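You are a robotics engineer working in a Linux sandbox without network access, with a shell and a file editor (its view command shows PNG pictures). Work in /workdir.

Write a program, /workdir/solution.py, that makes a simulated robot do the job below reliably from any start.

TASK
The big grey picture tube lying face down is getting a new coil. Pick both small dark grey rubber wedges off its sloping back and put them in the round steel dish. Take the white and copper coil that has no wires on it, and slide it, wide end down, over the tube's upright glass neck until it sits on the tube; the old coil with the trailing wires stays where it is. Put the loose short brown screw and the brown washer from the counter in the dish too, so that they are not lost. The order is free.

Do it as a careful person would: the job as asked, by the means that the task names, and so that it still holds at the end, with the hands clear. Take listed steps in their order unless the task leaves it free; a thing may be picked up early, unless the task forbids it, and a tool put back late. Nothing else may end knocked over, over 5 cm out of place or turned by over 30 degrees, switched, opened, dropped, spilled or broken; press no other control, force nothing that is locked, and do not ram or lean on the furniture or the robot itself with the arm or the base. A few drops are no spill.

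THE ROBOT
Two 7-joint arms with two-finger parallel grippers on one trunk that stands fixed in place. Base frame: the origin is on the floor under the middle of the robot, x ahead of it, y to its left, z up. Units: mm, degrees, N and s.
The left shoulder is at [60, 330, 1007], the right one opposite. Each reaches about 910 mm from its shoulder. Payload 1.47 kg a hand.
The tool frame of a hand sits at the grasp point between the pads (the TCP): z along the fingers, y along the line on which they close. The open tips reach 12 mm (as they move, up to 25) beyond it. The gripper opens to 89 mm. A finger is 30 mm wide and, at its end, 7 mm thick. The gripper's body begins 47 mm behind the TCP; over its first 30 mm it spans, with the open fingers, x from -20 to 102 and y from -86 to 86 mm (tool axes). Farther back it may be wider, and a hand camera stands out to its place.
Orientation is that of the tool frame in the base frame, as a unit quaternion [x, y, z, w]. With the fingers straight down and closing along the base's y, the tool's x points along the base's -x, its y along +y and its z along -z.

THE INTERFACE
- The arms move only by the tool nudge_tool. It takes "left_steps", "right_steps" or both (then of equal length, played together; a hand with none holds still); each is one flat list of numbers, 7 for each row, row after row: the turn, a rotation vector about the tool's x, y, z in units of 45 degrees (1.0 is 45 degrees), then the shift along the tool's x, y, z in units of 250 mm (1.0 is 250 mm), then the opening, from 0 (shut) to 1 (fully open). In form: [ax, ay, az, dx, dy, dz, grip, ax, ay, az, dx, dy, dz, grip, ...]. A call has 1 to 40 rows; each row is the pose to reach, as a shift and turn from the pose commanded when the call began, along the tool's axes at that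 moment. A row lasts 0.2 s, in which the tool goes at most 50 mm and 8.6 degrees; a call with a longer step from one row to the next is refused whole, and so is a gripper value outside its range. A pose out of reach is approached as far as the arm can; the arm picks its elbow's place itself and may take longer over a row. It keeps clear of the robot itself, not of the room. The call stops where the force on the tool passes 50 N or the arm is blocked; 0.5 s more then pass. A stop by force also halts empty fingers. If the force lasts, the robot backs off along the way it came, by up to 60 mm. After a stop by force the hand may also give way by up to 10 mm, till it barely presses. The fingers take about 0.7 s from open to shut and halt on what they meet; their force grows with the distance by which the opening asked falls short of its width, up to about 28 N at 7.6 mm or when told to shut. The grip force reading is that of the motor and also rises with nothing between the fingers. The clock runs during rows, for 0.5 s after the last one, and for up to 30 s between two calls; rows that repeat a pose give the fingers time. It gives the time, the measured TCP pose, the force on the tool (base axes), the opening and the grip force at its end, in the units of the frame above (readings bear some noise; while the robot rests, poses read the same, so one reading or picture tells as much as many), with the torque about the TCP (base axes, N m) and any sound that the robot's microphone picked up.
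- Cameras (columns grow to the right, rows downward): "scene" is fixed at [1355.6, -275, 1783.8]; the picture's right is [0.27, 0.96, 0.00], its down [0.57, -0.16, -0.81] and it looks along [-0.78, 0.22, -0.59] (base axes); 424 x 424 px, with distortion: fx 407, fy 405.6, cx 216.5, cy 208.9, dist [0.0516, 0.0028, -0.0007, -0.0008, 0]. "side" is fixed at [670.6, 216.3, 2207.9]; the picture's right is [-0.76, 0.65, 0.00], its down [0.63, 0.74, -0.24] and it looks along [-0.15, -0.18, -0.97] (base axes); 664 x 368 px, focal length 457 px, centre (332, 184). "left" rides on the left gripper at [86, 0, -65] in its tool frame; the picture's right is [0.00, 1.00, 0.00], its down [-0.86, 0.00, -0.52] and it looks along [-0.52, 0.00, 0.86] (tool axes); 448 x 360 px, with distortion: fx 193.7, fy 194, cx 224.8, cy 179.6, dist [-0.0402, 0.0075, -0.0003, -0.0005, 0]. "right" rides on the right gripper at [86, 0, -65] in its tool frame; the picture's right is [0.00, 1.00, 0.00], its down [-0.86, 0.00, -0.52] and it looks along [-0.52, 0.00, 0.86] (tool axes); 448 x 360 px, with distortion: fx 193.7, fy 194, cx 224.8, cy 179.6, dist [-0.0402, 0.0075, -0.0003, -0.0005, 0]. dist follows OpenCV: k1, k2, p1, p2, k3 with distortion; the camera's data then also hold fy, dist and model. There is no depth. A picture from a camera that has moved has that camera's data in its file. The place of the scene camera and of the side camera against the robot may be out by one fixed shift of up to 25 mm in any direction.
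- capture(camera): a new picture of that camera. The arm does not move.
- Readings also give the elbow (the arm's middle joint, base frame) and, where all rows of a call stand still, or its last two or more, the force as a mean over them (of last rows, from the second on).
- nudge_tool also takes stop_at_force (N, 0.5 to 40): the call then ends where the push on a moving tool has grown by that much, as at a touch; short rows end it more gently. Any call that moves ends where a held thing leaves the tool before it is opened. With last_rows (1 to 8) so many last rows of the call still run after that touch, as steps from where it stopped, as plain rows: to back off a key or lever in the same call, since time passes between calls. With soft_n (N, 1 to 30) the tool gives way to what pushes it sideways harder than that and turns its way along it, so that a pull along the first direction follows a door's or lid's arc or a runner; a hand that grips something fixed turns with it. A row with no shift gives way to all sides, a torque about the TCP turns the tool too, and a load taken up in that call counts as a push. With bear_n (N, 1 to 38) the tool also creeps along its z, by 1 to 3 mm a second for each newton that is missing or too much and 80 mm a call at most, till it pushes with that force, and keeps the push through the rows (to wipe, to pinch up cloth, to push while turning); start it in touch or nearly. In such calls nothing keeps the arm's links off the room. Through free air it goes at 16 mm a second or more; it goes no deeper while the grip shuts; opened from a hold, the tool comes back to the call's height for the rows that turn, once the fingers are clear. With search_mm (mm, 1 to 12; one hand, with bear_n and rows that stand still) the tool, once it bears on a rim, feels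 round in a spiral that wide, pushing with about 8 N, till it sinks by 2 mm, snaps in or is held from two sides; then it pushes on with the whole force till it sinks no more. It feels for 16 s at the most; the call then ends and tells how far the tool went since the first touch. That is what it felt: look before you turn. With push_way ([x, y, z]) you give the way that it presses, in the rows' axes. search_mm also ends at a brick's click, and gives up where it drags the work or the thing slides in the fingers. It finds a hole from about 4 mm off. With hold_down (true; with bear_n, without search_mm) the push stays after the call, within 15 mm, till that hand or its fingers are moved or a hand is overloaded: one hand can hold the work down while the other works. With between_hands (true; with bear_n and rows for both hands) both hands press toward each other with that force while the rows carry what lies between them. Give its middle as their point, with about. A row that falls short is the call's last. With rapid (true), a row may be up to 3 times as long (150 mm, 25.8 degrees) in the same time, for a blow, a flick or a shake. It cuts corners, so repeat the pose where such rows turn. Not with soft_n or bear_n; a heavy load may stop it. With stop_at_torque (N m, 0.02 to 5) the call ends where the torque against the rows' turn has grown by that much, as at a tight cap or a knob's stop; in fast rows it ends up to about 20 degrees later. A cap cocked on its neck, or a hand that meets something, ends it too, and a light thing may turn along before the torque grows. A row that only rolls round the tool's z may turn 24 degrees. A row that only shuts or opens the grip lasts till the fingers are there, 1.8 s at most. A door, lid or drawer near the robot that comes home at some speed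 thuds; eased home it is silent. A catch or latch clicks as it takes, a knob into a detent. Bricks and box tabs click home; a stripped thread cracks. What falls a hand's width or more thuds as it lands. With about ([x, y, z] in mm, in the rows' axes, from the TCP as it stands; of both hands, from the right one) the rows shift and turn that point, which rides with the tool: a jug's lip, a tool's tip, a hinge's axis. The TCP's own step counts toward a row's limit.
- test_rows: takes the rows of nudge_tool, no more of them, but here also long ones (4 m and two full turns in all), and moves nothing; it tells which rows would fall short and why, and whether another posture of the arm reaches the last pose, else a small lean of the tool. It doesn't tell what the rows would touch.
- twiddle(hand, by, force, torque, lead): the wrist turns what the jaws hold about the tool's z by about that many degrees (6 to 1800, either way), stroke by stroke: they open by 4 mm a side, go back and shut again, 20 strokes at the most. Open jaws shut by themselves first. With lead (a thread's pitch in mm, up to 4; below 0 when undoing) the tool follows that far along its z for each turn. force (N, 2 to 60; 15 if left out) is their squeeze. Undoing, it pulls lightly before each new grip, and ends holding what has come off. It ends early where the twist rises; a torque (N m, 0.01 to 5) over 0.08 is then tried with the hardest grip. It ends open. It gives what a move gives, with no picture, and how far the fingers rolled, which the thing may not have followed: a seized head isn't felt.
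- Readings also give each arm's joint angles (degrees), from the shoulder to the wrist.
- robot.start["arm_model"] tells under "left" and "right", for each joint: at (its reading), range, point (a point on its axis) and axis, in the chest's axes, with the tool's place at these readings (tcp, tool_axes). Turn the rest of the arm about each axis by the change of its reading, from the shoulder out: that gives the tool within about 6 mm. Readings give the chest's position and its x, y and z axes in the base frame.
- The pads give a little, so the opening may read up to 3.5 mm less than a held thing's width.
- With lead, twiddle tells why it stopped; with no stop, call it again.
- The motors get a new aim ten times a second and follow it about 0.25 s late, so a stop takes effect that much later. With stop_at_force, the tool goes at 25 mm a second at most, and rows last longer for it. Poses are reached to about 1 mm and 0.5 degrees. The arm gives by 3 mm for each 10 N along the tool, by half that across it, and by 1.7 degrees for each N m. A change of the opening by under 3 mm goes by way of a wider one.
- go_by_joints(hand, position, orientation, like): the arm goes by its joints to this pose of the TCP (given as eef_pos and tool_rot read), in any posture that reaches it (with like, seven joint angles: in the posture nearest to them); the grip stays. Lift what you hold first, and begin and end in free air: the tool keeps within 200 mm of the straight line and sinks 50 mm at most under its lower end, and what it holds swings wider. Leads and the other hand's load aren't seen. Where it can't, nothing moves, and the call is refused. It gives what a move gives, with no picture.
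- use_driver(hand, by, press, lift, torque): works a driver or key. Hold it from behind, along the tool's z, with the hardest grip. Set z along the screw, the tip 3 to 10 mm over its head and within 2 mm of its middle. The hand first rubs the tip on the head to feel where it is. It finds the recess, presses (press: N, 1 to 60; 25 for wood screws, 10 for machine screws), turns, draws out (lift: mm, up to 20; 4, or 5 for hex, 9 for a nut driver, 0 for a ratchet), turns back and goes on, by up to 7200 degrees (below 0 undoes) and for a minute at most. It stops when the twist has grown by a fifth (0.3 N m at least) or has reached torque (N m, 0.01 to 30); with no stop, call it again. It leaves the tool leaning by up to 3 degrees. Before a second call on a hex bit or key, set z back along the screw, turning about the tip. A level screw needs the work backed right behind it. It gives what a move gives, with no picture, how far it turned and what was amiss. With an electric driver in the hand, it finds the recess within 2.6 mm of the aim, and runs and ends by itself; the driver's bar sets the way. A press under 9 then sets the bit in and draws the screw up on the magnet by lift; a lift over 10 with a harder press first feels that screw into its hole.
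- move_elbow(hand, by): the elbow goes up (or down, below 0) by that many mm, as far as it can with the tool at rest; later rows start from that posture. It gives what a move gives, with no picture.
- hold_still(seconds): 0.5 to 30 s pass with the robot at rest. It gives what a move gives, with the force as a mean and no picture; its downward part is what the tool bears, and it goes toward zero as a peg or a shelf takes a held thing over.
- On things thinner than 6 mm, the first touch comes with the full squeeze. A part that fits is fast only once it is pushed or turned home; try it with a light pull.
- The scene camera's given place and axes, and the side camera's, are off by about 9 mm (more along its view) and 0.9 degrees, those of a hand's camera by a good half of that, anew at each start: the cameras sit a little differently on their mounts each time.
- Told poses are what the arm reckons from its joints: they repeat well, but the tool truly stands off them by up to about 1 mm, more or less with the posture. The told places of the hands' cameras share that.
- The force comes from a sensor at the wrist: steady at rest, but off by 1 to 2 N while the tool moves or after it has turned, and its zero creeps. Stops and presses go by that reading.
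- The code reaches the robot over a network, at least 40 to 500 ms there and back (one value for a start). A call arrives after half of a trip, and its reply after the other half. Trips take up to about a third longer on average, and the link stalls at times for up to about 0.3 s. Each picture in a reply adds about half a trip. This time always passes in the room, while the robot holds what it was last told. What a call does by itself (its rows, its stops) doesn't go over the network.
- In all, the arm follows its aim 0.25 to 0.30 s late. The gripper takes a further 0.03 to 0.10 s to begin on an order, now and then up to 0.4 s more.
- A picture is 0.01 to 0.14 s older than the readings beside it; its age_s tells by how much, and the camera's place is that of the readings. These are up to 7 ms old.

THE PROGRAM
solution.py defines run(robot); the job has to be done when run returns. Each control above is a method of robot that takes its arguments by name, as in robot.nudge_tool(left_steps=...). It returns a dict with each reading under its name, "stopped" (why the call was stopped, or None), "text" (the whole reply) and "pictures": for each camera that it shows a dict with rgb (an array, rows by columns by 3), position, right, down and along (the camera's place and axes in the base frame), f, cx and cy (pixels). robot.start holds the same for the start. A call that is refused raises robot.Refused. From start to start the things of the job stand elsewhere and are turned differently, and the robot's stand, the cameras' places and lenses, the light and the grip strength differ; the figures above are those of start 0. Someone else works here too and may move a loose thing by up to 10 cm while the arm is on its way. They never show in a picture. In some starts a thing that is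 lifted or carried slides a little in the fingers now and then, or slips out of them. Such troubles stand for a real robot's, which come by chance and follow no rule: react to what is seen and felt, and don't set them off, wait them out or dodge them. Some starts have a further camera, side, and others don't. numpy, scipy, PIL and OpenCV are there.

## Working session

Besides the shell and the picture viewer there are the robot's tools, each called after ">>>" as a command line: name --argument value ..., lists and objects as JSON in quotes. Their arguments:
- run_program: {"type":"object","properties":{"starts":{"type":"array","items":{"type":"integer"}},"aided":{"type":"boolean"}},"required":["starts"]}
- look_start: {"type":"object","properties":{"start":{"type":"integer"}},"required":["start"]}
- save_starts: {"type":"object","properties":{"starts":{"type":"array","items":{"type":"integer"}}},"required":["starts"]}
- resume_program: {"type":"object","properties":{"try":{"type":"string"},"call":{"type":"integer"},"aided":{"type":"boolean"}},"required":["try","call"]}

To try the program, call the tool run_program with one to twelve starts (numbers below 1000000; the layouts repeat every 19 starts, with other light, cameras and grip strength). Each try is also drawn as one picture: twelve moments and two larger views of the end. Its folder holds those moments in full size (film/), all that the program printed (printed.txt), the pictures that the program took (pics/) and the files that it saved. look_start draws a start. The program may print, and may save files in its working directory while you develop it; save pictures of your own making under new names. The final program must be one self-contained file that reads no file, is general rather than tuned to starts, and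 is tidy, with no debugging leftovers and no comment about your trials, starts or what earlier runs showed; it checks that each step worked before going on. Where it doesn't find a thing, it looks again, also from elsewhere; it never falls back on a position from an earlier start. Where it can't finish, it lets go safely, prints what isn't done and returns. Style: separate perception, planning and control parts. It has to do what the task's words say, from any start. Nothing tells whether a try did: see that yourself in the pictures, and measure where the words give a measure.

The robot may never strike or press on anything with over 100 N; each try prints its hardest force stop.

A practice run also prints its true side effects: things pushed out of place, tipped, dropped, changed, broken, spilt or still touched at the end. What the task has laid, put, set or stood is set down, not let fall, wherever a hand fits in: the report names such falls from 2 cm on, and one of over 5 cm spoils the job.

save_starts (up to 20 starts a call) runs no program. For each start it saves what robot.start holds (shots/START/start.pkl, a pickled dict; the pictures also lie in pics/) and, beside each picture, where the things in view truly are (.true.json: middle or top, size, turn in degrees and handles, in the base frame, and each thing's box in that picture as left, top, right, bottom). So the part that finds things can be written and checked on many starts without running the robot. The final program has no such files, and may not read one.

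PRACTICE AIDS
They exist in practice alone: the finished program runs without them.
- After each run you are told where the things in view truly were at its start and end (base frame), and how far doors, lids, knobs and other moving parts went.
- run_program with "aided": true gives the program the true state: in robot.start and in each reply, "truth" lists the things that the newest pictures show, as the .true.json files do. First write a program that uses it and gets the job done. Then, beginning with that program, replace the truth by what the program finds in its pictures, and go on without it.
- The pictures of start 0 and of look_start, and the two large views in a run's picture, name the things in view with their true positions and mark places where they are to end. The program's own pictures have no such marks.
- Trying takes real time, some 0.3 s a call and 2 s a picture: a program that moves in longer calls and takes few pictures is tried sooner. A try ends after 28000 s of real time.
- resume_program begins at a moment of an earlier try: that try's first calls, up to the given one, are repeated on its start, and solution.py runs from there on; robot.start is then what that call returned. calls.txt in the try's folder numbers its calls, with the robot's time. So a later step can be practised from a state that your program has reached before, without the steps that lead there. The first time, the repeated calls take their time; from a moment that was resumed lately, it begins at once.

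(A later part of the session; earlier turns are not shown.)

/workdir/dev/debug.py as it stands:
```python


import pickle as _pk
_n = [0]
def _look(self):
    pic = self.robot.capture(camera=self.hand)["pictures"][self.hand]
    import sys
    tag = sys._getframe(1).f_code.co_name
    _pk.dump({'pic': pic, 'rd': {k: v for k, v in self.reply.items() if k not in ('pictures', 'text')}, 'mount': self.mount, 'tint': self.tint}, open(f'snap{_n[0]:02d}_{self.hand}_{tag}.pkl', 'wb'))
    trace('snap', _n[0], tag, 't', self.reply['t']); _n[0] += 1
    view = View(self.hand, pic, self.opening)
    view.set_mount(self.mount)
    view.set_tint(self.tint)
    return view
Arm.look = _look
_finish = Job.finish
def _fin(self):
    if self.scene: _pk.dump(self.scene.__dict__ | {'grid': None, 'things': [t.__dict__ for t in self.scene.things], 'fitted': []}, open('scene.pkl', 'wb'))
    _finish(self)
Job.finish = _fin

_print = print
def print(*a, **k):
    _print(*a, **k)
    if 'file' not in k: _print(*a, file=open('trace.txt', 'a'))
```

```bash
cd /workdir && ls && cat dev/build.sh && cat dev/final.py && wc -l src/*.py
```

```text
bak
dev
pics
runs
shots
solution.py
src
start0
cd /workdir; cat src/[a-z]_*.py dev/debug.py "$@" > solution.py; python3 -c "import ast;ast.parse(open('/workdir/solution.py').read())"
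"""Build the final solution.py from src/, without the trace lines."""
import ast, glob, re, sys, collections
text = ''.join(open(f).read() for f in sorted(glob.glob('/workdir/src/[a-g]_*.py')))
text = re.sub(r'\n\ndef trace\(\*what\):\n.*\n', '', text)
text = ''.join(l for l in text.splitlines(True) if not l.lstrip().startswith('trace('))
assert 'trace' not in text and 'open(' not in text.replace('is_open(', '')
tree = ast.parse(text)
out = sys.argv[1] if len(sys.argv) > 1 else '/workdir/solution.py'
open(out, 'w').write(text)
for n, l in enumerate(text.split('\n'), 1):
    if len(l) > 105 or l != l.rstrip(): print('long', n, len(l), l.strip()[:150])
words = collections.Counter(re.findall(r'[A-Za-z_]\w*', text))
for node in ast.walk(tree):
    name = getattr(node, 'name', None) or (node.id if isinstance(node, ast.Name) and isinstance(node.ctx, ast.Store) else None)
    if name and words[name] < 2: print('unused', name, node.lineno)
    if isinstance(node, ast.FunctionDef):
        loads = {n.id for n in ast.walk(node) if isinstance(n, ast.Name) and isinstance(n.ctx, ast.Load)}
        stores = {n.id for n in ast.walk(node) if isinstance(n, ast.Name) and isinstance(n.ctx, ast.Store)} | {a.arg for a in node.args.args}
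        if stores - loads - {'_', 'self'}: print('unused local', node.name, stores - loads - {'_', 'self'})
print(len(text.split('\n')), 'lines; triple blank:', '\n\n\n\n' in text)
  190 src/a_head.py
  191 src/b_view.py
  115 src/c_find.py
  402 src/d_things.py
  418 src/e_plan.py
  123 src/f_arm.py
  451 src/g_job.py
 1890 total
```

```bash
cd /workdir && python3 dev/final.py && cp solution.py bak/final_a.py && sed -n 1,500p solution.py
```

```text
unused numpy 12
1867 lines; triple blank: False
"""Fit the spare deflection coil on a picture tube and clear the small parts into the dish.

The file has four parts: geometry, perception (what stands where, from the hand cameras),
planning (which hand, which grasp, which way) and control (moves, checks and retries).
Lengths are in mm, forces in N and angles in degrees, in the robot's base frame.
"""
import copy
import itertools
from dataclasses import dataclass, field, replace

import cv2
import numpy as np
from scipy import ndimage, optimize
from scipy.spatial.transform import Rotation

HANDS = ("left", "right")
SHOULDERS = {"left": np.array([60.0, 330.0, 1007.0]), "right": np.array([60.0, -330.0, 1007.0])}
UP = np.array([0.0, 0.0, 1.0])
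FULL_OPENING = 89.0
WANTED = {"wedge": 2, "coil": 1, "brass": 2}  # in the order of the work
NAMES = {"wedge": "rubber wedge", "coil": "coil", "brass": "screw or washer"}

# Sizes of the things of the job; heights count from the thing's own foot.
DISH_RADIUS, DISH_RIM, DISH_FLOOR, DISH_ROOM = 74.0, 42.0, 14.0, 56.0
COIL_RADIUS, COIL_MIDDLE, COIL_BOARD, COIL_TOP = 83.0, 55.0, 87.5, 109.5
WEDGE_LENGTH, WEDGE_WIDTH = 42.0, 19.0
WEDGE_BAND, WEDGE_BAND_HEIGHT = 11.0, 9.0  # the pale band, from the middle toward the thin end
AREA_SEEN = {"wedge": 1080.0, "brass": 450.0}  # from above, in square mm
NECK_HEIGHT, TUBE_SIZE = 332.0, (495.0, 405.0)
SEATED_DEPTH = 67.0  # of the collar's top under the neck's tip, once the coil sits on the tube
TUBE_PROFILE = np.array([(0, NECK_HEIGHT), (15, NECK_HEIGHT), (16, 240), (30, 200), (50, 168),
                         (70, 149), (150, 126), (200, 104), (245, 78), (300, 50)]).T

# Round marks as concentric edges: radius, sense (1 is brighter outside, 0 is either) and weight.
NECK_TIP = ((3.0, 1, 0.65), (6.5, -1, 0.35))
KNUCKLE_SCREW = ((3.25, -1, 0.5), (4.5, 1, 0.5))
COLLAR = ((15.0, 1, 0.6), (18.5, -1, 0.4))
DISH_RIM_EDGE = ((72.5, 1, 0.3), (73.5, 0, 0.35))
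DISH_FLOOR_EDGE = ((62.0, 0, 0.35),)


# ======================================================================================
# Geometry
# ======================================================================================

def unit(v):
    v = np.asarray(v, float)
    return v / np.linalg.norm(v, axis=-1, keepdims=True)


def turn(rotvec):
    return cv2.Rodrigues(np.asarray(rotvec, float))[0]


def turn_between(a, b):
    """Rotation vector, in the axes of a, that takes orientation a to b."""
    return Rotation.from_matrix(a.T @ b).as_rotvec()


def heading(azimuth):
    return np.array([np.cos(np.radians(azimuth)), np.sin(np.radians(azimuth)), 0.0])


def azimuth_of(v):
    return float(np.degrees(np.arctan2(v[1], v[0])))


def wrapped(angle, period=360.0):
    return (angle + period / 2) % period - period / 2


def at_height(point, z):
    return np.array([point[0], point[1], z], float)


def apart(a, b):
    """Horizontal distance."""
    return float(np.hypot(a[0] - b[0], a[1] - b[1]))


def within_reach(places):
    spans = [np.linalg.norm(places[..., :2] - at[:2], axis=-1) for at in SHOULDERS.values()]
    return np.min(spans, axis=0) < 880


def tool_axes(azimuth, tilt):
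    """Fingers lean by tilt from straight down toward azimuth, close level, camera on top."""
    ahead, lean = heading(azimuth), np.radians(tilt)
    z = np.sin(lean) * ahead - np.cos(lean) * UP
    x = np.cos(lean) * ahead + np.sin(lean) * UP
    return np.column_stack([x, np.cross(z, x), z])


def leaning(azimuth, angle):
    """The turn that raises the side of an upright thing that faces an azimuth by an angle."""
    return turn(np.radians(angle) * np.cross(heading(azimuth), UP))


def tip_reach(opening):
    """How far the finger tips stand beyond the TCP; they swing on 55 mm links."""
    swing = 35.5 - (FULL_OPENING - opening) / 2
    return float(np.sqrt(55.0 ** 2 - swing ** 2) - 30.0)


def tip_drop(opening, tilt):
    """How far the lowest corner of the fingers lies under the TCP."""
    lean = np.radians(tilt)
    return tip_reach(opening) * np.cos(lean) + 15.0 * abs(np.sin(lean))


@dataclass(frozen=True)
class Pose:
    """A place of the TCP, with the tool turned as in tool_axes and then banked about its heading."""
    p: np.ndarray
    azimuth: float
    tilt: float
    bank: float = 0.0

    @classmethod
    def of(cls, p, R):
        """The pose that has given axes; a bank too small to be meant is left out."""
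        _, across, along = R.T
        ahead, bank = unit(np.cross(UP, across)), -np.degrees(np.arcsin(across[2]))
        tilt = np.degrees(np.arctan2(along @ ahead, along @ np.cross(ahead, across)))
        return cls(p, azimuth_of(ahead), tilt, bank * (abs(bank) > 2.0))

    @property
    def angles(self):
        return np.array([self.azimuth, self.tilt, self.bank])

    @property
    def R(self):
        level = tool_axes(self.azimuth, self.tilt)
        return turn(np.radians(self.bank) * heading(self.azimuth)) @ level if self.bank else level

    def shifted(self, by):
        return replace(self, p=self.p + by)

    def toward(self, other, share):
        return Pose(self.p + share * (other.p - self.p),
                    *(self.angles + share * (other.angles - self.angles)))

    def turned(self, pivot, R):
        return Pose.of(pivot + R @ (self.p - pivot), R @ self.R)

    def steps_to(self, other, length, angle):
        """How far another pose is, counted in steps of at most this length and angle."""
        swing = np.hypot(other.azimuth - self.azimuth,
                         abs(other.tilt - self.tilt) + abs(other.bank - self.bank))
        return max(np.linalg.norm(other.p - self.p) / length, swing / angle, 1e-6)


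def spaced(route, length, angle, eased=False):
    """Poses along a route after its first, in equal steps or gathering and losing speed."""
    steps = np.cumsum([0.0] + [a.steps_to(b, length, angle) for a, b in zip(route, route[1:])])
    shares = np.linspace(0, 1, 1 + int(np.ceil(steps[-1] * (1.5 if eased else 1.0))))[1:]
    shares = shares ** 2 * (3 - 2 * shares) if eased else shares
    places = np.interp(shares * steps[-1], steps, np.arange(len(route)))
    legs = np.minimum(places.astype(int), len(route) - 2)
    return [route[leg].toward(route[leg + 1], place - leg) for leg, place in zip(legs, places)]


class Grid:
    """A level raster: rows run along the base's x, columns along its y."""

    def __init__(self, low, high, cell):
        self.low, self.cell = np.asarray(low, float)[:2], cell
        self.shape = tuple(np.ceil((np.asarray(high)[:2] - self.low) / cell).astype(int) + 1)
        self.xy = self.low + cell * np.stack(np.indices(self.shape), -1)

    @classmethod
    def around(cls, point, reach, cell):
        return cls(np.asarray(point)[:2] - reach, np.asarray(point)[:2] + reach, cell)

    def points(self, z):
        return np.dstack([self.xy, np.broadcast_to(z, self.shape)])

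    def place(self, index):
        return self.low + self.cell * np.asarray(index, float)

    def index(self, points):
        index = np.round((np.asarray(points)[..., :2] - self.low) / self.cell).astype(int)
        return tuple(np.moveaxis(np.clip(index, 0, np.array(self.shape) - 1), -1, 0))

    def distance_from(self, point):
        return np.linalg.norm(self.xy - np.asarray(point)[:2], axis=-1)


# ======================================================================================
# Perception
# ======================================================================================

# ---- the hand cameras ----

CAMERA_AT = np.array([86.0, 0.0, -65.0])  # in the tool frame
CAMERA_AXES = np.array([[0.0, 1.0, 0.0], [-0.856, 0.0, -0.517], [-0.517, 0.0, 0.856]]).T
KNUCKLES = np.array([[15.0, -9.4, -23.1], [15.0, 10.15, -23.1]])  # screws on the shut fingers


class View:
    """A hand camera's picture, with the camera's place corrected for how it is mounted."""

    def __init__(self, hand, picture, opening):
        self.hand, self.opening = hand, opening
        self.rgb = np.ascontiguousarray(picture["rgb"])
        self.focal = np.array([picture["f"], picture.get("fy", picture["f"])])
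        self.centre = np.array([picture["cx"], picture["cy"]])
        self.dist = np.asarray(picture.get("dist", np.zeros(5)), float)
        axes = np.column_stack([picture[k] for k in ("right", "down", "along")])
        self.told_p = np.asarray(picture["position"], float)
        self.told_R = Rotation.from_matrix(axes).as_matrix()
        self.set_mount(np.zeros(6))
        self.set_tint(np.ones(3))

    def corrected(self, mount):
        """The camera's place and axes, given a shift and a turn in its own axes."""
        return self.told_p + self.told_R @ mount[:3], self.told_R @ turn(mount[3:])

    def set_mount(self, mount):
        self.p, self.R = self.corrected(mount)
        self._mask_hand(margin=4.0 if np.any(mount) else 11.0)

    def set_tint(self, tint):
        """Tones are logs of brightness, redness and yellowness; the lit counter has about 0, 0, 0."""
        r, g, b = np.log(self.rgb / np.asarray(tint) + 8.0).transpose(2, 0, 1)
        light, red, yellow = (r + g) / 2, r - g, (r + g) / 2 - b
        counter_hue = (np.abs(red) < 0.06) & (np.abs(yellow) < 0.1)
        level = np.percentile(light[counter_hue] if counter_hue.sum() > 2000 else light, 75)
        self.tones = np.dstack([light - level, red, yellow]).astype(np.float32)

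    def project(self, points):
        local = (np.asarray(points, float) - self.p) @ self.R
        flat = np.clip(local[..., :2] / np.maximum(local[..., 2:], 1.0), -2.0, 2.0)
        x, y = flat[..., 0], flat[..., 1]
        k1, k2, p1, p2, k3 = self.dist
        r2 = x * x + y * y
        radial = 1 + r2 * (k1 + r2 * (k2 + r2 * k3))
        bent = np.stack([x * radial + 2 * p1 * x * y + p2 * (r2 + 2 * x * x),
                         y * radial + 2 * p2 * x * y + p1 * (r2 + 2 * y * y)], -1)
        return np.where(local[..., 2:] > 1.0, bent * self.focal + self.centre, -1e3)

    def local_rays(self, pixels):
        flat = (np.asarray(pixels, float).reshape(-1, 1, 2) - self.centre) / self.focal
        flat = cv2.undistortPoints(flat, np.eye(3), self.dist)[:, 0]
        return unit(np.column_stack([flat, np.ones(len(flat))]))

    def sample(self, points, image=None):
        """The tones seen at a raster of points, and which of the points are in view."""
        uv = self.project(points).astype(np.float32)
        image = self.tones if image is None else image
        values = cv2.remap(image, uv[..., 0], uv[..., 1], cv2.INTER_CUBIC,
                           borderMode=cv2.BORDER_REPLICATE)
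        return values, cv2.remap(self.clear, uv[..., 0], uv[..., 1], cv2.INTER_NEAREST) > 0

    def slide_to(self, point, z):
        """The point at height z that lies on the same line of sight."""
        return self.p + (point - self.p) * (z - self.p[2]) / (point[2] - self.p[2])

    def of_the_hand(self):
        """The same picture, placed in the frame of the tool's y, z and x."""
        view = copy.copy(self)
        view.p, view.R = np.roll(CAMERA_AT, -1), np.roll(CAMERA_AXES, -1, axis=0)
        view.clear = np.ones_like(self.clear)
        return view

    def in_frame(self, origin, axes):
        """The same picture, placed in another frame."""
        view = copy.copy(self)
        view.p, view.R = (self.p - origin) @ axes, axes.T @ self.R
        return view

    def past(self, solids):
        """The same picture, less what some convex solids, each given by its corners, cover."""
        view = copy.copy(self)
        view.clear = self.clear.copy()
        for corners in solids:
            pixels = self.project(corners[(corners - self.p) @ self.R[:, 2] > 1.0])
            if len(pixels):
                cv2.fillConvexPoly(view.clear, cv2.convexHull(np.round(pixels).astype(np.int32)), 0)
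        return view

    def _mask_hand(self, margin):
        """Mark as clear the pixels that the fingers, their links and the gripper's body leave free."""
        half, tip = self.opening / 2, tip_reach(self.opening)
        parts = [[(x, y, z) for x in (-22, 22) for y in (-52, 52) for z in (-50, -68)]]
        for side in (-1, 1):
            parts.append([(x, side * (half + y), tip + z) for x in (-15, 15)
                          for y, z in ((0, 0), (7, 0), (0, -42), (13, -42))])
            parts.append([(x, side * y, z) for x in (-15, 15) for y, z in
                          ((half + 3, tip - 38), (half + 32, tip - 50), (12, -62), (58, -68))])
        to_base = self.told_R @ CAMERA_AXES.T
        self.clear = np.pad(np.ones(np.array(self.rgb.shape[:2]) - 2, np.uint8), 1)
        solids = [(np.array(corners) - CAMERA_AT) @ to_base.T + self.told_p for corners in parts]
        self.clear = (ndimage.distance_transform_edt(self.past(solids).clear) > margin).astype(np.uint8)


def match_features(views):
    """Features seen in two views: the views' numbers and the lines of sight, in camera axes."""
    sift, matcher = cv2.SIFT_create(contrastThreshold=0.015), cv2.BFMatcher()
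    features = {}
    for number, view in enumerate(views):
        keys, descriptors = sift.detectAndCompute(cv2.cvtColor(view.rgb, cv2.COLOR_RGB2GRAY),
                                                  view.clear)
        if len(keys) > 2:
            features[number] = view.local_rays(np.array([key.pt for key in keys]) - 0.25), descriptors
    matches = [((i, j), (features[i][0][best.queryIdx], features[j][0][best.trainIdx]))
               for i, j in itertools.combinations(features, 2)
               for best, second in matcher.knnMatch(features[i][1], features[j][1], k=2)
               if best.distance < 0.78 * second.distance]
    return np.array([numbers for numbers, _ in matches]), np.array([rays for _, rays in matches])


def cross_rays(p, a, q, b):
    """Where rays a from p and b from q pass each other: points, miss (pixels), and validity."""
    normal, base = np.cross(a, b), unit(q - p)
    sine = np.maximum(np.linalg.norm(normal, axis=1), 1e-6)
    s = np.sum(np.cross(q - p, b) * normal, axis=1) / sine ** 2
    t = np.sum(np.cross(q - p, a) * normal, axis=1) / sine ** 2
    spread = np.hypot(np.linalg.norm(np.cross(base, a), axis=1),
                      np.linalg.norm(np.cross(base, b), axis=1))
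    miss = 200.0 * np.sum(normal * base, axis=1) / spread
    valid = (s > 80) & (t > 80) & (s < 1500) & (sine > 0.12)
    return (p + s[:, None] * a + q + t[:, None] * b) / 2, miss, valid


def sight_knuckles(views):
    """Lines of sight (in camera axes) to the two knuckle screws of one shut hand; or None."""
    views, middle = [view.of_the_hand() for view in views], np.roll(KNUCKLES.mean(0), -1)
    grid = Grid.around(middle, 28, 0.3)
    scores = match_round(views, KNUCKLE_SCREW, grid, middle[2])
    first, _ = peak(scores, grid)
    second, _ = peak(scores * (np.abs(grid.distance_from(first) - 19.5) < 4), grid)
    screws, fits = zip(*(fit_round(views, KNUCKLE_SCREW, at_height(place, middle[2]), 1.5, 9, 0.2)
                         for place in sorted((first, second), key=lambda place: place[0])))
    return unit(np.array(screws) - views[0].p) @ views[0].R if min(fits) > 0.5 else None


def calibrate(views):
    """Find how each camera sits on its hand, and how each view departs from its told pose.

    Lines of sight to the same feature have to meet, and those to the knuckles to hit them.
    Corrects the views; returns the mounts and the features' places.
    """
    numbers, rays = match_features(views)
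    knuckles = {hand: sight_knuckles([view for view in views if view.hand == hand]) for hand in HANDS}
    spreads = np.array([[5.0] * 3 + [0.008] * 3] * len(HANDS) + [[0.7] * 3 + [0.0013] * 3] * len(views))

    def corrections(x):
        """The mounts, and for each view its mount with its own departure."""
        shifts = x.reshape(-1, 6) * spreads
        mounts = dict(zip(HANDS, shifts))
        return mounts, [mounts[view.hand] + own for view, own in zip(views, shifts[len(HANDS):])]

    def crossings(x):
        at, axes = map(np.array, zip(*map(View.corrected, views, corrections(x)[1])))
        sights = np.einsum("nkij,nkj->kni", axes[numbers], rays)
        return cross_rays(at[numbers[:, 0]], sights[0], at[numbers[:, 1]], sights[1])

    def misfits(x, use, tolerance):
        miss = crossings(x)[1][use]
        parts = [miss / np.sqrt(1 + np.abs(miss) / tolerance) / 0.3, x]
        for hand, mount in corrections(x)[0].items():
            if knuckles[hand] is not None:
                sights = unit(((KNUCKLES - CAMERA_AT) @ CAMERA_AXES - mount[:3]) @ turn(mount[3:]))
                parts.append(np.ravel(sights - knuckles[hand]) / 0.001)
        return np.concatenate(parts)

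    x = optimize.least_squares(misfits, np.zeros(spreads.size), args=([], 1.0)).x
    for gate in (8.0, 3.0, 1.5):
        _, miss, valid = crossings(x)
        x = optimize.least_squares(misfits, x, args=(valid & (np.abs(miss) < gate), gate / 4),
                                   ftol=1e-4).x
    mounts, own_mounts = corrections(x)
    for view, mount in zip(views, own_mounts):
        view.set_mount(mount)
    points, miss, valid = crossings(x)
    return mounts, points[valid & (np.abs(miss) < 0.8)]


def counter_height(points):
    """The counter is the level on which most features within arm's height lie."""
    z = points[(points[:, 2] > 500) & (points[:, 2] < 1200), 2]
    level = z[np.argmax((np.abs(z[:, None] - z) < 3.0).sum(1))]
    return float(np.median(z[np.abs(z - level) < 5.0]))


def counter_tint(views, points):
    """The colour that the counter, the commonest bright surface, has in one camera."""
    colours = np.concatenate([c[seen] for c, seen in
                              (v.sample(points, v.rgb.astype(np.float32)) for v in views)])
    bright = colours[colours.sum(1) > np.median(colours.sum(1))]
    return np.median(bright / bright.mean(1, keepdims=True), axis=0)


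# ---- pictures laid on level rasters ----

def blur(image, sigma):
    return cv2.GaussianBlur(np.asarray(image, np.float32), (0, 0), sigma)


def disc(radius):
    size = 2 * int(round(radius)) + 1
    return cv2.getStructuringElement(cv2.MORPH_ELLIPSE, (size, size))


def mosaic(views, points):
    """The median of the tones that the views show at a raster of points; NaN where none does."""
    layers = []
    for view in views:
        tones, seen = view.sample(points)
        layers.append(np.where(seen[..., None], tones, np.nan))
    layers = np.sort(layers, axis=0)
    count = np.maximum(np.isfinite(layers).sum(0, keepdims=True), 1)
    middle = [np.take_along_axis(layers, k, 0)[0] for k in ((count - 1) // 2, count // 2)]
    return (middle[0] + middle[1]) / 2


def blobs(mask, grid):
    """The cells of each connected patch of a mask, as places, largest patch first."""
    labels, count = ndimage.label(mask)
    return sorted((grid.xy[labels == k] for k in range(1, count + 1)), key=len, reverse=True)


def steps_seen(view, grid, z, faint=0.04):
    """Brightness steps at height z, as complex numbers of size up to 1, and how sharp the view is."""
    points = grid.points(z)
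    light, seen = view.sample(points, view.tones[..., 0])
    pixel = np.linalg.norm(points[grid.shape[0] // 2, grid.shape[1] // 2] - view.p) / view.focal[0]
    along_x, along_y = np.gradient(blur(light, max(0.7, 0.4 * pixel / grid.cell)))
    step = (along_x + 1j * along_y) * np.float32(max(1.0, pixel / grid.cell))
    return step / np.hypot(np.abs(step), faint), seen / np.float32(pixel)


def edge_field(views, grid, z):
    """The steps averaged over the views: as they are, and squared so that either sense counts.

    The third raster tells how well each cell is in view.
    """
    steps, weights = map(np.array, zip(*(steps_seen(view, grid, z) for view in views)))
    weights = weights / np.maximum(weights.sum(0), 0.5 * weights.sum(0).max() + 1e-9)
    return (weights * steps).sum(0), (weights * steps ** 2).sum(0), weights.sum(0)


def correlate(field_, kernel):
    return sum(cv2.filter2D(part(field_).astype(np.float32), -1, part(kernel).astype(np.float32),
                            borderType=cv2.BORDER_CONSTANT) for part in (np.real, np.imag))


def offsets(reach, cell):
    """Complex offsets x + iy of the cells of a kernel."""
    line = cell * np.arange(-np.ceil(reach / cell), np.ceil(reach / cell) + 1)
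    return line[:, None] + 1j * line


def peak(score, grid):
    """The place of the highest score, finer than a cell, and that score."""
    index = np.array(np.unravel_index(np.argmax(score), score.shape))
    padded, shift = np.pad(score, 1, mode="edge"), []
    for step in np.eye(2, dtype=int):
        low, top, high = (padded[tuple(index + 1 + k * step)] for k in (-1, 0, 1))
        shift.append(0.5 * (high - low) / max(2 * top - low - high, 1e-9))
    return grid.place(index + shift), float(score.max())


def match_round(views, edges, grid, z, least_seen=1.0):
    """For each cell, how well the views show a level round mark about it at height z.

    Hidden parts of the mark do not count against it while a share of least_seen is in view.
    """
    signed, either, seen = edge_field(views, grid, z)
    at, score = offsets(edges[-1][0] + 2 * grid.cell, grid.cell), 0.0
    outward = np.exp(1j * np.angle(at))
    for radius, sense, weight in edges:
        ring = np.exp(-0.5 * ((np.abs(at) - radius) / (0.7 * grid.cell)) ** 2)
        ring /= ring.sum()
        match = (sense * correlate(signed, ring * outward) if sense else
                 correlate(either, ring * outward ** 2))
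        share_seen = np.maximum(correlate(seen, ring), least_seen) if least_seen < 1 else 1.0
        score += weight * match / share_seen
    return score


def fit_round(views, edges, guess, reach, rise, cell):
    """The centre of a round mark within reach of a guess and rise of its height, and its score."""
    fits = []
    for z in guess[2] + np.arange(-rise, rise + 0.1, 1.5):
        centre = np.mean([view.slide_to(guess, z) for view in views], axis=0)
        grid = Grid.around(centre, reach + edges[-1][0] + 3 * cell, cell)
        scores = match_round(views, edges, grid, z) * (grid.distance_from(centre) < reach)
        place, score = peak(scores, grid)
        fits.append((at_height(place, z), score))
    return max(fits, key=lambda fit: fit[1])


# ---- the things on the counter ----

DISH_GRID = Grid.around((0, 0), 66, 1.0)  # about the dish's middle


@dataclass
```

```bash
cd /workdir && sed -n 500,900p solution.py
```

```text
@dataclass
class Thing:
    kind: str             # "brass" (the screw or the washer), "wedge" or "coil"
    foot: np.ndarray      # the middle of its underside
    azimuth: float = 0.0  # of a wedge, from the thick end to the thin one
    slope: float = 0.0    # of its underside, upward in that direction
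    score: float = 0.0

    @property
    def axes(self):
        return leaning(self.azimuth, self.slope)

    @property
    def fallen(self):
        return self.kind == "coil" and self.slope != 0.0

    @property
    def middle(self):
        return self.foot + self.axes[:, 2] * (COIL_MIDDLE if self.kind == "coil" else 0.0)


@dataclass
class Scene:
    """What stands where on the counter; rasters are on grid and count from the counter up."""
    grid: Grid
    counter: float
    neck: np.ndarray            # its tip
    tube: np.ndarray            # raster of the tube's back
    clutter: np.ndarray = None  # raster of what is no part of the job
    extent: np.ndarray = None   # mask of the counter
    dish: np.ndarray = None     # the middle of its foot
    things: list = field(default_factory=list)    # loose things of the job outside the dish
    fitted: list = field(default_factory=list)    # the coil, once it sits on the tube
    drops: list = field(default_factory=list)     # kind and place of each thing that left a hand
    contents: dict = field(default_factory=dict)  # by kind, what is in the dish, as masks on DISH_GRID
    stored: dict = field(default_factory=lambda: {kind: [] for kind in AREA_SEEN})  # each one's area

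    def ground(self, grid):
        """The height of the tube's back or of the counter under each cell of a grid."""
        cells = ((grid.xy - self.grid.low) / self.grid.cell).astype(np.float32)
        return self.counter + cv2.remap(self.tube, cells[..., 1], cells[..., 0], cv2.INTER_LINEAR)

    def is_open(self, places):
        """Whether small things at some places would lie in reach, and in no dish, coil or clutter."""
        cells = self.grid.index(places)
        free = self.extent[cells] & (self.clutter[cells] < 30) & within_reach(places)
        for middle in [self.dish] + [coil.middle for coil in self.of_kind("coil") + self.fitted]:
            free &= np.linalg.norm(places[..., :2] - middle[:2], axis=-1) > DISH_RADIUS
        return free

    def solids(self):
        """The corners of the big things that may hide a small one: the tube, the dish and the coil."""
        ring = np.array([heading(azimuth) for azimuth in range(0, 360, 15)])
        back = self.grid.points(self.counter + self.tube)[(self.tube > 0) & (self.tube < 150)][::7]
        dish = np.vstack([64 * ring, (DISH_RADIUS + 2) * ring + DISH_RIM * UP])
        coil = np.vstack([COIL_RADIUS * ring + 17 * UP, 57 * ring + 95 * UP])
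        return [back, self.dish + dish] + [own.foot + coil @ own.axes.T for own in self.of_kind("coil")]

    def on_neck(self, thing):
        return thing.kind == "coil" and apart(thing.foot, self.neck) < 15

    def of_kind(self, kind):
        return [thing for thing in self.things if thing.kind == kind]


def find_tube(views, grid, counter):
    """The tip of the neck and the raster of the tube's back, or None."""
    light, _, yellow = mosaic(views, grid.points(counter + 50.0)).transpose(2, 0, 1)
    dark = ((light < -0.3) & (yellow < -0.1)).astype(np.uint8)
    dark = cv2.morphologyEx(dark, cv2.MORPH_CLOSE, disc(18 / grid.cell))
    dark = cv2.morphologyEx(dark, cv2.MORPH_OPEN, disc(90 / grid.cell))
    for cells in blobs(dark, grid)[:2]:
        middle, size, angle = cv2.minAreaRect(cells.astype(np.float32))
        tip, _ = fit_round(views, NECK_TIP, at_height(middle, counter + NECK_HEIGHT), 45, 7.5, 1.0)
        tip, score = fit_round(views, NECK_TIP, tip, 4, 6, 0.5)
        if score > 0.55:
            along = np.abs((grid.xy - tip[:2]) @ heading(angle + 90 * (size[1] > size[0]))[:2])
            across = np.sqrt(np.maximum(grid.distance_from(tip) ** 2 - along ** 2, 0.0))
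            back = np.interp(grid.distance_from(tip), *TUBE_PROFILE)
            back = np.minimum(back, np.interp(across, (140, 200), (NECK_HEIGHT, 85)))
            inside = (along < TUBE_SIZE[0] / 2) & (across < TUBE_SIZE[1] / 2)
            return at_height(tip, (tip[2] + counter + NECK_HEIGHT) / 2), np.float32(back * inside)
    return None


def find_coil(views, scene, near, reach):
    """The upright coil on the counter: a collar's ring, over copper where the sides are in view."""
    grid, z = Grid.around(near, reach + COIL_RADIUS, 2.0), scene.counter + COIL_TOP
    allowed = (grid.distance_from(near) < reach) & (scene.ground(grid) == scene.counter)
    allowed &= within_reach(grid.xy)
    if len(views) > 1:
        light, red, _ = mosaic(views, grid.points(scene.counter + 30.0)).transpose(2, 0, 1)
        allowed &= blur((red > 0.2) & (light < -0.2), 35 / grid.cell) > 0.02
    top, _ = peak(match_round(views, COLLAR, grid, z) * allowed, grid)
    top, score = fit_round(views, COLLAR, at_height(top, z), 4, 0, 0.7)
    return [Thing("coil", at_height(top, scene.counter))] if score > 0.45 and allowed.any() else []


def coil_section():
    """The coil in section, by height and radius: 0 air, 1 plastic, 2 cone, 3 lining, 4 collar."""
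    height, radius = np.indices((110, 80))
    outer = np.interp(height, (17, 18, 72, 73, 86, 87, 109), (72, 65, 37, 47, 47, 28, 19))
    inner = np.interp(height, (0, 40, 78), (58, 36, 15))
    parts = np.choose(np.digitize(height, (18, 73, 87)), (1, 2, 1, 4))
    parts[(radius < inner + 4) & (height > 2) & (height < 73)] = 3
    return np.uint8(parts * ((radius >= inner) & (radius < outer)))


COIL_SECTION = coil_section()
# For each colour (plain, shaded, white, dark grey, copper), the log odds of each of these parts.
PART_ODDS = np.array([(0, -0.3, -2.9, -2.1, -1.1), (0, 0.6, 0.0, -0.3, 1.5), (0, 1.8, -0.5, -1.0, 1.0),
                      (0, 1.0, 3.5, 0.0, 1.5), (0, 0.5, 3.5, 4.0, 1.0)])
COPPER = 4


def colours_seen(view, points):
    """Which of those colours a view shows at a raster of points, and which points are in view."""
    tones, seen = view.sample(points)
    light, red, yellow = tones.transpose(2, 0, 1)
    copper, grey = (red > 0.22) & (yellow > 0.75 * red), yellow < -0.13
    return np.select([copper, grey & (light < -0.55), grey, light < -0.7], [COPPER, 3, 2, 1]), seen


def coil_misfit(views, scene, near, cell):
    """A function that tells how badly a coil (middle, azimuth, slope) explains a place's colours."""
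    at, depths, lines, odds = offsets(125, cell), np.arange(-110, 111, cell / 2), [], []
    for view in views:
        along = unit(near - view.p)
        aside = unit(np.cross(along, view.R[:, 1]))
        points = near + at.real[..., None] * aside + at.imag[..., None] * np.cross(along, aside)
        colours, seen = colours_seen(view, points)
        _, free = view.past(scene.solids()).sample(points)
        use = (free | seen & (colours == COPPER)) & (np.abs(at) < 125)
        lines.append(points[use, None] + depths[:, None] * unit(points[use, None] - view.p))
        odds.append(PART_ODDS[colours[use]])
    lines, odds = np.float32(np.concatenate(lines)), np.concatenate(odds)

    def misfit(x):
        local, rows = (lines - np.float32(x[:3])) @ np.float32(leaning(*x[3:])), np.arange(len(lines))
        parts = cv2.remap(COIL_SECTION, np.hypot(local[..., 0], local[..., 1]),
                          local[..., 2] + COIL_MIDDLE, cv2.INTER_NEAREST)
        return -odds[rows, parts[rows, np.argmax(parts > 0, axis=1)]].mean()

    return misfit


def fit_coil(views, scene):
    """The coil, whether upright, leaning or on its side, as a model fitted where most copper shows."""
    def descend(misfit, x, step):
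        simplex = np.vstack([x, x + step * np.eye(len(x))])
        return optimize.minimize(misfit, x, method="Nelder-Mead",
                                 options={"initial_simplex": simplex, "maxfev": 150})

    grid = scene.grid
    points = grid.points(scene.ground(grid) + 70.0)
    sights = [colours_seen(view, points) for view in views]
    copper = sum(seen & (colours == COPPER) for colours, seen in sights)
    near, amount = peak(blur(copper, 30 / grid.cell) * within_reach(grid.xy), grid)
    if amount < 0.9:
        return []
    near = points[grid.index(near)]
    rough = coil_misfit(views, scene, near, 14.0)
    fit = min((descend(rough, np.array([*near, azimuth, slope]), 25.0)
               for azimuth in range(0, 360, 45) for slope in (45, 110)), key=lambda fit: fit.fun)
    fine = coil_misfit(views, scene, fit.x[:3], 6.0)
    fit = descend(fine, descend(fine, fit.x, 10.0).x, 4.0)
    middle, axis = fit.x[:3] + 3.0 * UP, leaning(*fit.x[3:])[:, 2]
    slope = float(np.degrees(np.arccos(axis[2])))
    if fit.fun > -0.3 or not within_reach(middle):
        return []
    return [Thing("coil", middle - COIL_MIDDLE * axis, azimuth_of(-axis), slope) if slope > 9.0 else
            Thing("coil", at_height(middle, scene.counter))]


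def find_fallen_coil(view, coil):
    """A coil that does not stand on the counter, placed more exactly by the ring of its collar."""
    top, score = fit_round([view.in_frame(coil.foot, coil.axes)], COLLAR, COIL_TOP * UP, 20, 0, 0.6)
    return [replace(coil, foot=coil.foot + coil.axes @ (top - COIL_TOP * UP))] if score > 0.3 else []


def find_fitted_coil(views, scene):
    """The coil, if its collar rings the neck at the depth at which it sits on the tube."""
    top, score = fit_round(views, COLLAR, scene.neck - SEATED_DEPTH * UP, 6, 6, 0.8)
    return [Thing("coil", top - COIL_TOP * UP, score=score)] if score > 0.3 else []


def find_dish(views, scene, near, reach):
    """The middle of the dish's foot, or None."""
    grid = Grid.around(near, reach + DISH_RADIUS + 10, 2.5)
    allowed = (grid.distance_from(near) < reach) & (scene.ground(grid) == scene.counter)
    for coil in scene.of_kind("coil"):
        allowed &= grid.distance_from(coil.foot) > COIL_RADIUS + 40
    scores = (match_round(views, DISH_RIM_EDGE, grid, scene.counter + DISH_RIM, 0.65) +
              match_round(views, DISH_FLOOR_EDGE, grid, scene.counter + DISH_FLOOR - 2, 0.65))
    middle, score = peak(scores * allowed, grid)
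    return at_height(middle, scene.counter) if score > 0.33 else None


def dark_spots(views, scene, near, reach):
    """Small dark things that lie by themselves on the counter, plainest first.

    Gives each one's foot, length, width and azimuth, and whether it is brown.
    """
    grid = Grid.around(near, reach + 45, 1.5)
    solids = scene.solids()
    tones = mosaic([view.past(solids) for view in views], grid.points(scene.counter + 3.0))
    hidden = np.isnan(tones[..., 0])
    light, red, yellow = np.nan_to_num(tones).transpose(2, 0, 1)
    blue = blur(light - yellow - 0.5 * hidden, 1.0)
    around = cv2.morphologyEx(blue, cv2.MORPH_CLOSE, disc(18 / grid.cell))
    dark = ndimage.binary_fill_holes((around - blue > 0.5) & ~hidden).astype(np.uint8)
    counter = (light > -0.9) & (np.abs(red) < 0.1) & (np.abs(yellow) < 0.25)
    spots = []
    for cells in blobs(cv2.morphologyEx(dark, cv2.MORPH_OPEN, disc(3)), grid):
        middle, (_, size, angle) = cells.mean(0), cv2.minAreaRect(cells.astype(np.float32))
        if not (170 < len(cells) * grid.cell ** 2 < 1400 and apart(middle, near) < reach
                and scene.is_open(middle) and scene.tube[scene.grid.index(middle)] == 0):
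            continue
        distance, edge = grid.distance_from(middle), max(max(size) / 2 + 6, 22)
        inside, outside = distance < 9, (distance > edge) & (distance < edge + 10)
        brown = np.mean((yellow + red)[inside]) - np.median((yellow + red)[outside])
        spots.append((counter[outside].mean(), at_height(middle, scene.counter), max(size), min(size),
                      angle + 90 * (size[1] > size[0]), brown > 0.27))
    return [spot[1:] for spot in sorted(spots, key=lambda spot: -spot[0]) if spot[0] > 0.5]


def find_brass(views, scene, near, reach):
    """The screw and the washer: small, dark and brown."""
    return [Thing("brass", foot) for foot, length, _, _, brown in dark_spots(views, scene, near, reach)
            if brown and length < 40]


def wedge_kernels(azimuth, cell):
    """Templates about the middle of a wedge's pale band: the band's edges, and the outline."""
    way = np.exp(1j * np.radians(azimuth))
    at = offsets(WEDGE_LENGTH, cell) / way
    along, across = at.real, np.abs(at.imag)

    def line(distance, span):
        weights = np.exp(-0.5 * (distance / max(0.7 * cell, 1.0)) ** 2) * span
        return weights / weights.sum()

    within, beyond = across < 8, (across > 13) & (across < 22)
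    band = sum(sense * (line(along + 3.5 * sense, within) - 0.7 * line(along + 3.5 * sense, beyond))
               for sense in (-1, 1)) * way / 2
    thick_end = -WEDGE_BAND - WEDGE_LENGTH / 2
    sides = line(across - WEDGE_WIDTH / 2, (along > thick_end) & (along < 6))
    return band, (0.3 * line(along - thick_end, within) - 0.7 * sides) * way ** 2


def match_wedge(views, grid, z, azimuths):
    """For each cell, how well a wedge's band would lie there, and at which azimuth."""
    signed, either, _ = edge_field(views, grid, z)
    scores = []
    for azimuth in azimuths:
        band, outline = wedge_kernels(azimuth, grid.cell)
        scores.append(np.sqrt(np.maximum(correlate(signed, band), 0) *
                              np.maximum(correlate(either, outline), 0)))
    return np.max(scores, axis=0), np.asarray(azimuths)[np.argmax(scores, axis=0)]


def has_wedge_colours(tones, grid, middle, azimuth):
    """A wedge's band is paler and yellower than its body, which is plain and darker than the counter."""
    at = (grid.xy - middle[:2]) @ [1, 1j] / np.exp(1j * np.radians(azimuth))
    band, body = (tones[(np.abs(at.real - along) < length / 2) & (np.abs(at.imag) < 6)]
                  for along, length in ((WEDGE_BAND, 5), (-5, 16)))
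    if not len(band) or not len(body):
        return False
    paler, _, yellower = np.median(band, axis=0) - np.median(body, axis=0)
    low, level, high = np.percentile(body[:, 0], (25, 50, 75))
    return 0.25 < paler < 1.0 and yellower > 0.07 and high - low < 0.32 and level < -0.5


def fit_wedge(views, scene, band, azimuth):
    """A wedge's place and direction, given roughly where its band lies."""
    grid, fits = Grid.around(band, WEDGE_LENGTH + 6, 1.0), []
    ground = scene.ground(grid)
    for rise in (-5.0, -2.5, 0.0, 2.5, 5.0) if len(views) > 1 else (0.0,):
        scores, azimuths = match_wedge(views, grid, ground + WEDGE_BAND_HEIGHT + rise,
                                       azimuth + np.arange(-12.0, 13.0, 3.0))
        place, score = peak(scores * (grid.distance_from(band) < 7), grid)
        fits.append((score - 0.004 * abs(rise), azimuths[grid.index(place)], place))
    score, azimuth, band = max(fits, key=lambda fit: fit[0])
    way = heading(azimuth)[:2]
    middle = band - WEDGE_BAND * way
    low, level, high = (ground[grid.index(middle + k * way)] for k in (-15, 0, 15))
    return Thing("wedge", at_height(middle, level), wrapped(azimuth),
                 float(np.degrees(np.arctan2(high - low, 30.0))), score)


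def find_wedges(views, scene, near, reach):
    """Wedges on the tube's back or on the counter, best first."""
    grid = Grid.around(near, reach + WEDGE_LENGTH, 1.7)
    z = scene.ground(grid) + WEDGE_BAND_HEIGHT
    scores, azimuths = match_wedge(views, grid, z, np.arange(0.0, 360.0, 12.0))
    scores *= (grid.distance_from(near) < reach) & scene.is_open(grid.xy)
    tones, found = mosaic(views, grid.points(z)), []
    for _ in range(24):
        band, score = peak(scores, grid)
        if score < 0.25:
            break
        wedge = fit_wedge(views, scene, band, azimuths[grid.index(band)])
        is_wedge = wedge.score > 0.42 and has_wedge_colours(tones, grid, wedge.foot, wedge.azimuth)
        found += [wedge] * bool(is_wedge)
        scores[grid.distance_from(band) < (WEDGE_WIDTH if is_wedge else 12)] = 0.0
    found.sort(key=lambda wedge: -wedge.score)
    return found + [wedge for wedge in find_tumbled_wedges(views, scene, near, reach)
                    if all(apart(wedge.foot, other.foot) > 25 for other in found)]


def find_tumbled_wedges(views, scene, near, reach):
    """Wedges that show no band: dark bars of a wedge's size, close to where one was dropped."""
    places = [place for kind, place in scene.drops if kind == "wedge"]
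    return [Thing("wedge", foot, azimuth) for foot, length, width, azimuth, brown
            in (dark_spots(views, scene, near, reach) if places else [])
            if not brown and 32 < length < 54 and width < 30
            and min(apart(foot, place) for place in places) < 250]


FINDERS = {"wedge": find_wedges, "brass": find_brass, "coil": find_coil}


def dish_contents(view, dish):
    """Masks of the rubber and of the brass in the dish: what departs from its smooth floor."""
    tones, seen = view.sample(DISH_GRID.points(DISH_FLOOR + 2.0) + dish)
    tones, (x, y) = blur(tones, 1.2), DISH_GRID.xy.transpose(2, 0, 1) / 54.0
    floor = seen & (np.hypot(x, y) < 1.0)
    basis = np.dstack([x ** i * y ** j for i in range(4) for j in range(4 - i)])
    bare = floor & (tones[..., 0] > cv2.morphologyEx(tones[..., 0], cv2.MORPH_CLOSE, disc(16)) - 0.1)
    for _ in range(5):
        smooth = basis @ np.linalg.lstsq(basis[bare], tones[bare], rcond=None)[0]
        lighter, redder, yellower = (tones - smooth).transpose(2, 0, 1)
        departure = np.maximum(-lighter, 1.3 * np.abs(yellower))
        bare = floor & (cv2.dilate(np.uint8(departure > 0.12), disc(2)) == 0)

    def solid(mask):
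        mask = cv2.morphologyEx(np.uint8(mask & floor), cv2.MORPH_OPEN, disc(1))
        mask = ndimage.binary_fill_holes(cv2.morphologyEx(mask, cv2.MORPH_CLOSE, disc(3)))
        return cv2.morphologyEx(np.uint8(mask), cv2.MORPH_OPEN, disc(6))

    brass = solid(yellower + redder > 0.18)
    rubber = cv2.morphologyEx(np.uint8(departure > 0.17), cv2.MORPH_CLOSE, disc(4)) > 0
    return {"wedge": solid(rubber & (cv2.dilate(brass, disc(4)) == 0)) > 0, "brass": brass > 0}


# ---- the clutter, to keep clear of ----

def edge_heights(views, grid, counter):
    """For each cell, the height at which the views' edges agree best, and how well they do."""
    levels, agreement = np.arange(0.0, 250.0, 5.0), []
    for level in levels:
        steps, weights = map(np.array, zip(*(steps_seen(view, grid, counter + level) for view in views)))
        steps, count = steps * (weights > 0), (weights > 0).sum(0)
        pairs = np.abs(steps.sum(0)) ** 2 - (np.abs(steps) ** 2).sum(0)
        agreement.append(blur(pairs / np.maximum(count * (count - 1), 6), 2.0))
    return levels[np.argmax(agreement, axis=0)], np.max(agreement, axis=0)


def covered_cells(views, grid, counter):
    """Where hardly a view shows the plain counter; joints and scratches are too thin to count."""
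    plain, count = 0, 0
    for view in views:
        tones, seen = view.sample(grid.points(counter))
        light, red, yellow = blur(tones, 1.0).transpose(2, 0, 1)
        smooth = blur(np.abs(steps_seen(view, grid, counter)[0]), 2.0) < 0.4
        plain += seen & smooth & (light > -0.6) & (np.abs(red) < 0.06) & (np.abs(yellow) < 0.1)
        count += seen
    return plain < 0.3 * count


def map_counter(views, scene):
    """Fill in how far the counter goes and how high the clutter on it stands."""
    grid = scene.grid
    height, agreement = edge_heights(views, grid, scene.counter)
    known = scene.tube > 0
    for middle in [scene.dish] + [coil.middle for coil in scene.of_kind("coil")]:
        known |= grid.distance_from(middle) < DISH_RADIUS
    sure = [cells for cells in blobs(agreement > 0.33, grid) if len(cells) > 120]
    cells = np.int32((np.concatenate(sure + [grid.xy[known]]) - grid.low)[:, ::-1] / grid.cell)
    scene.extent = cv2.fillConvexPoly(np.zeros(grid.shape, np.uint8), cv2.convexHull(cells), 1) > 0
    covered = covered_cells(views, grid, scene.counter) & scene.extent
    covered &= ndimage.distance_transform_edt(~known) * grid.cell > 35
    covered = cv2.morphologyEx(np.uint8(covered), cv2.MORPH_OPEN, disc(24 / grid.cell))
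    height = cv2.medianBlur(np.uint8(height * (agreement > 0.24) * covered), 5)
    height = cv2.dilate(height, disc(12 / grid.cell)) * covered
    labels, _ = ndimage.label(height)
    scene.clutter = np.float32(height * (np.bincount(labels.ravel())[labels] * grid.cell ** 2 > 900))


# ======================================================================================
# Planning
# ======================================================================================

UPPER_ARM, FOREARM, WRIST_BACK, WRIST_ASIDE = 298.0, 351.0, 247.0, 76.0
GRASP_OPENING = {"brass": 46.0, "wedge": 42.0, "coil": 73.0}
RELEASE_GAP = {"brass": 9.0, "wedge": 9.0, "coil": 18.0}
OVER_NECK = 22.0  # of the coil's foot, before it goes down
CARRY_GAP = {"brass": 12.0, "wedge": 18.0, "coil": 20.0}
# The tool's tilt, how far the fingers' rear corner stands behind the thing, and the cost.
BRASS_GRASPS = ((0, 15, 0.0), (0, 4, 1.5), (0, 26, 1.5), (6, 6, 0.5), (12, 4, 1.0), (20, 3, 1.7),
                (30, 1.5, 2.5), (40, -0.5, 4.5))
```

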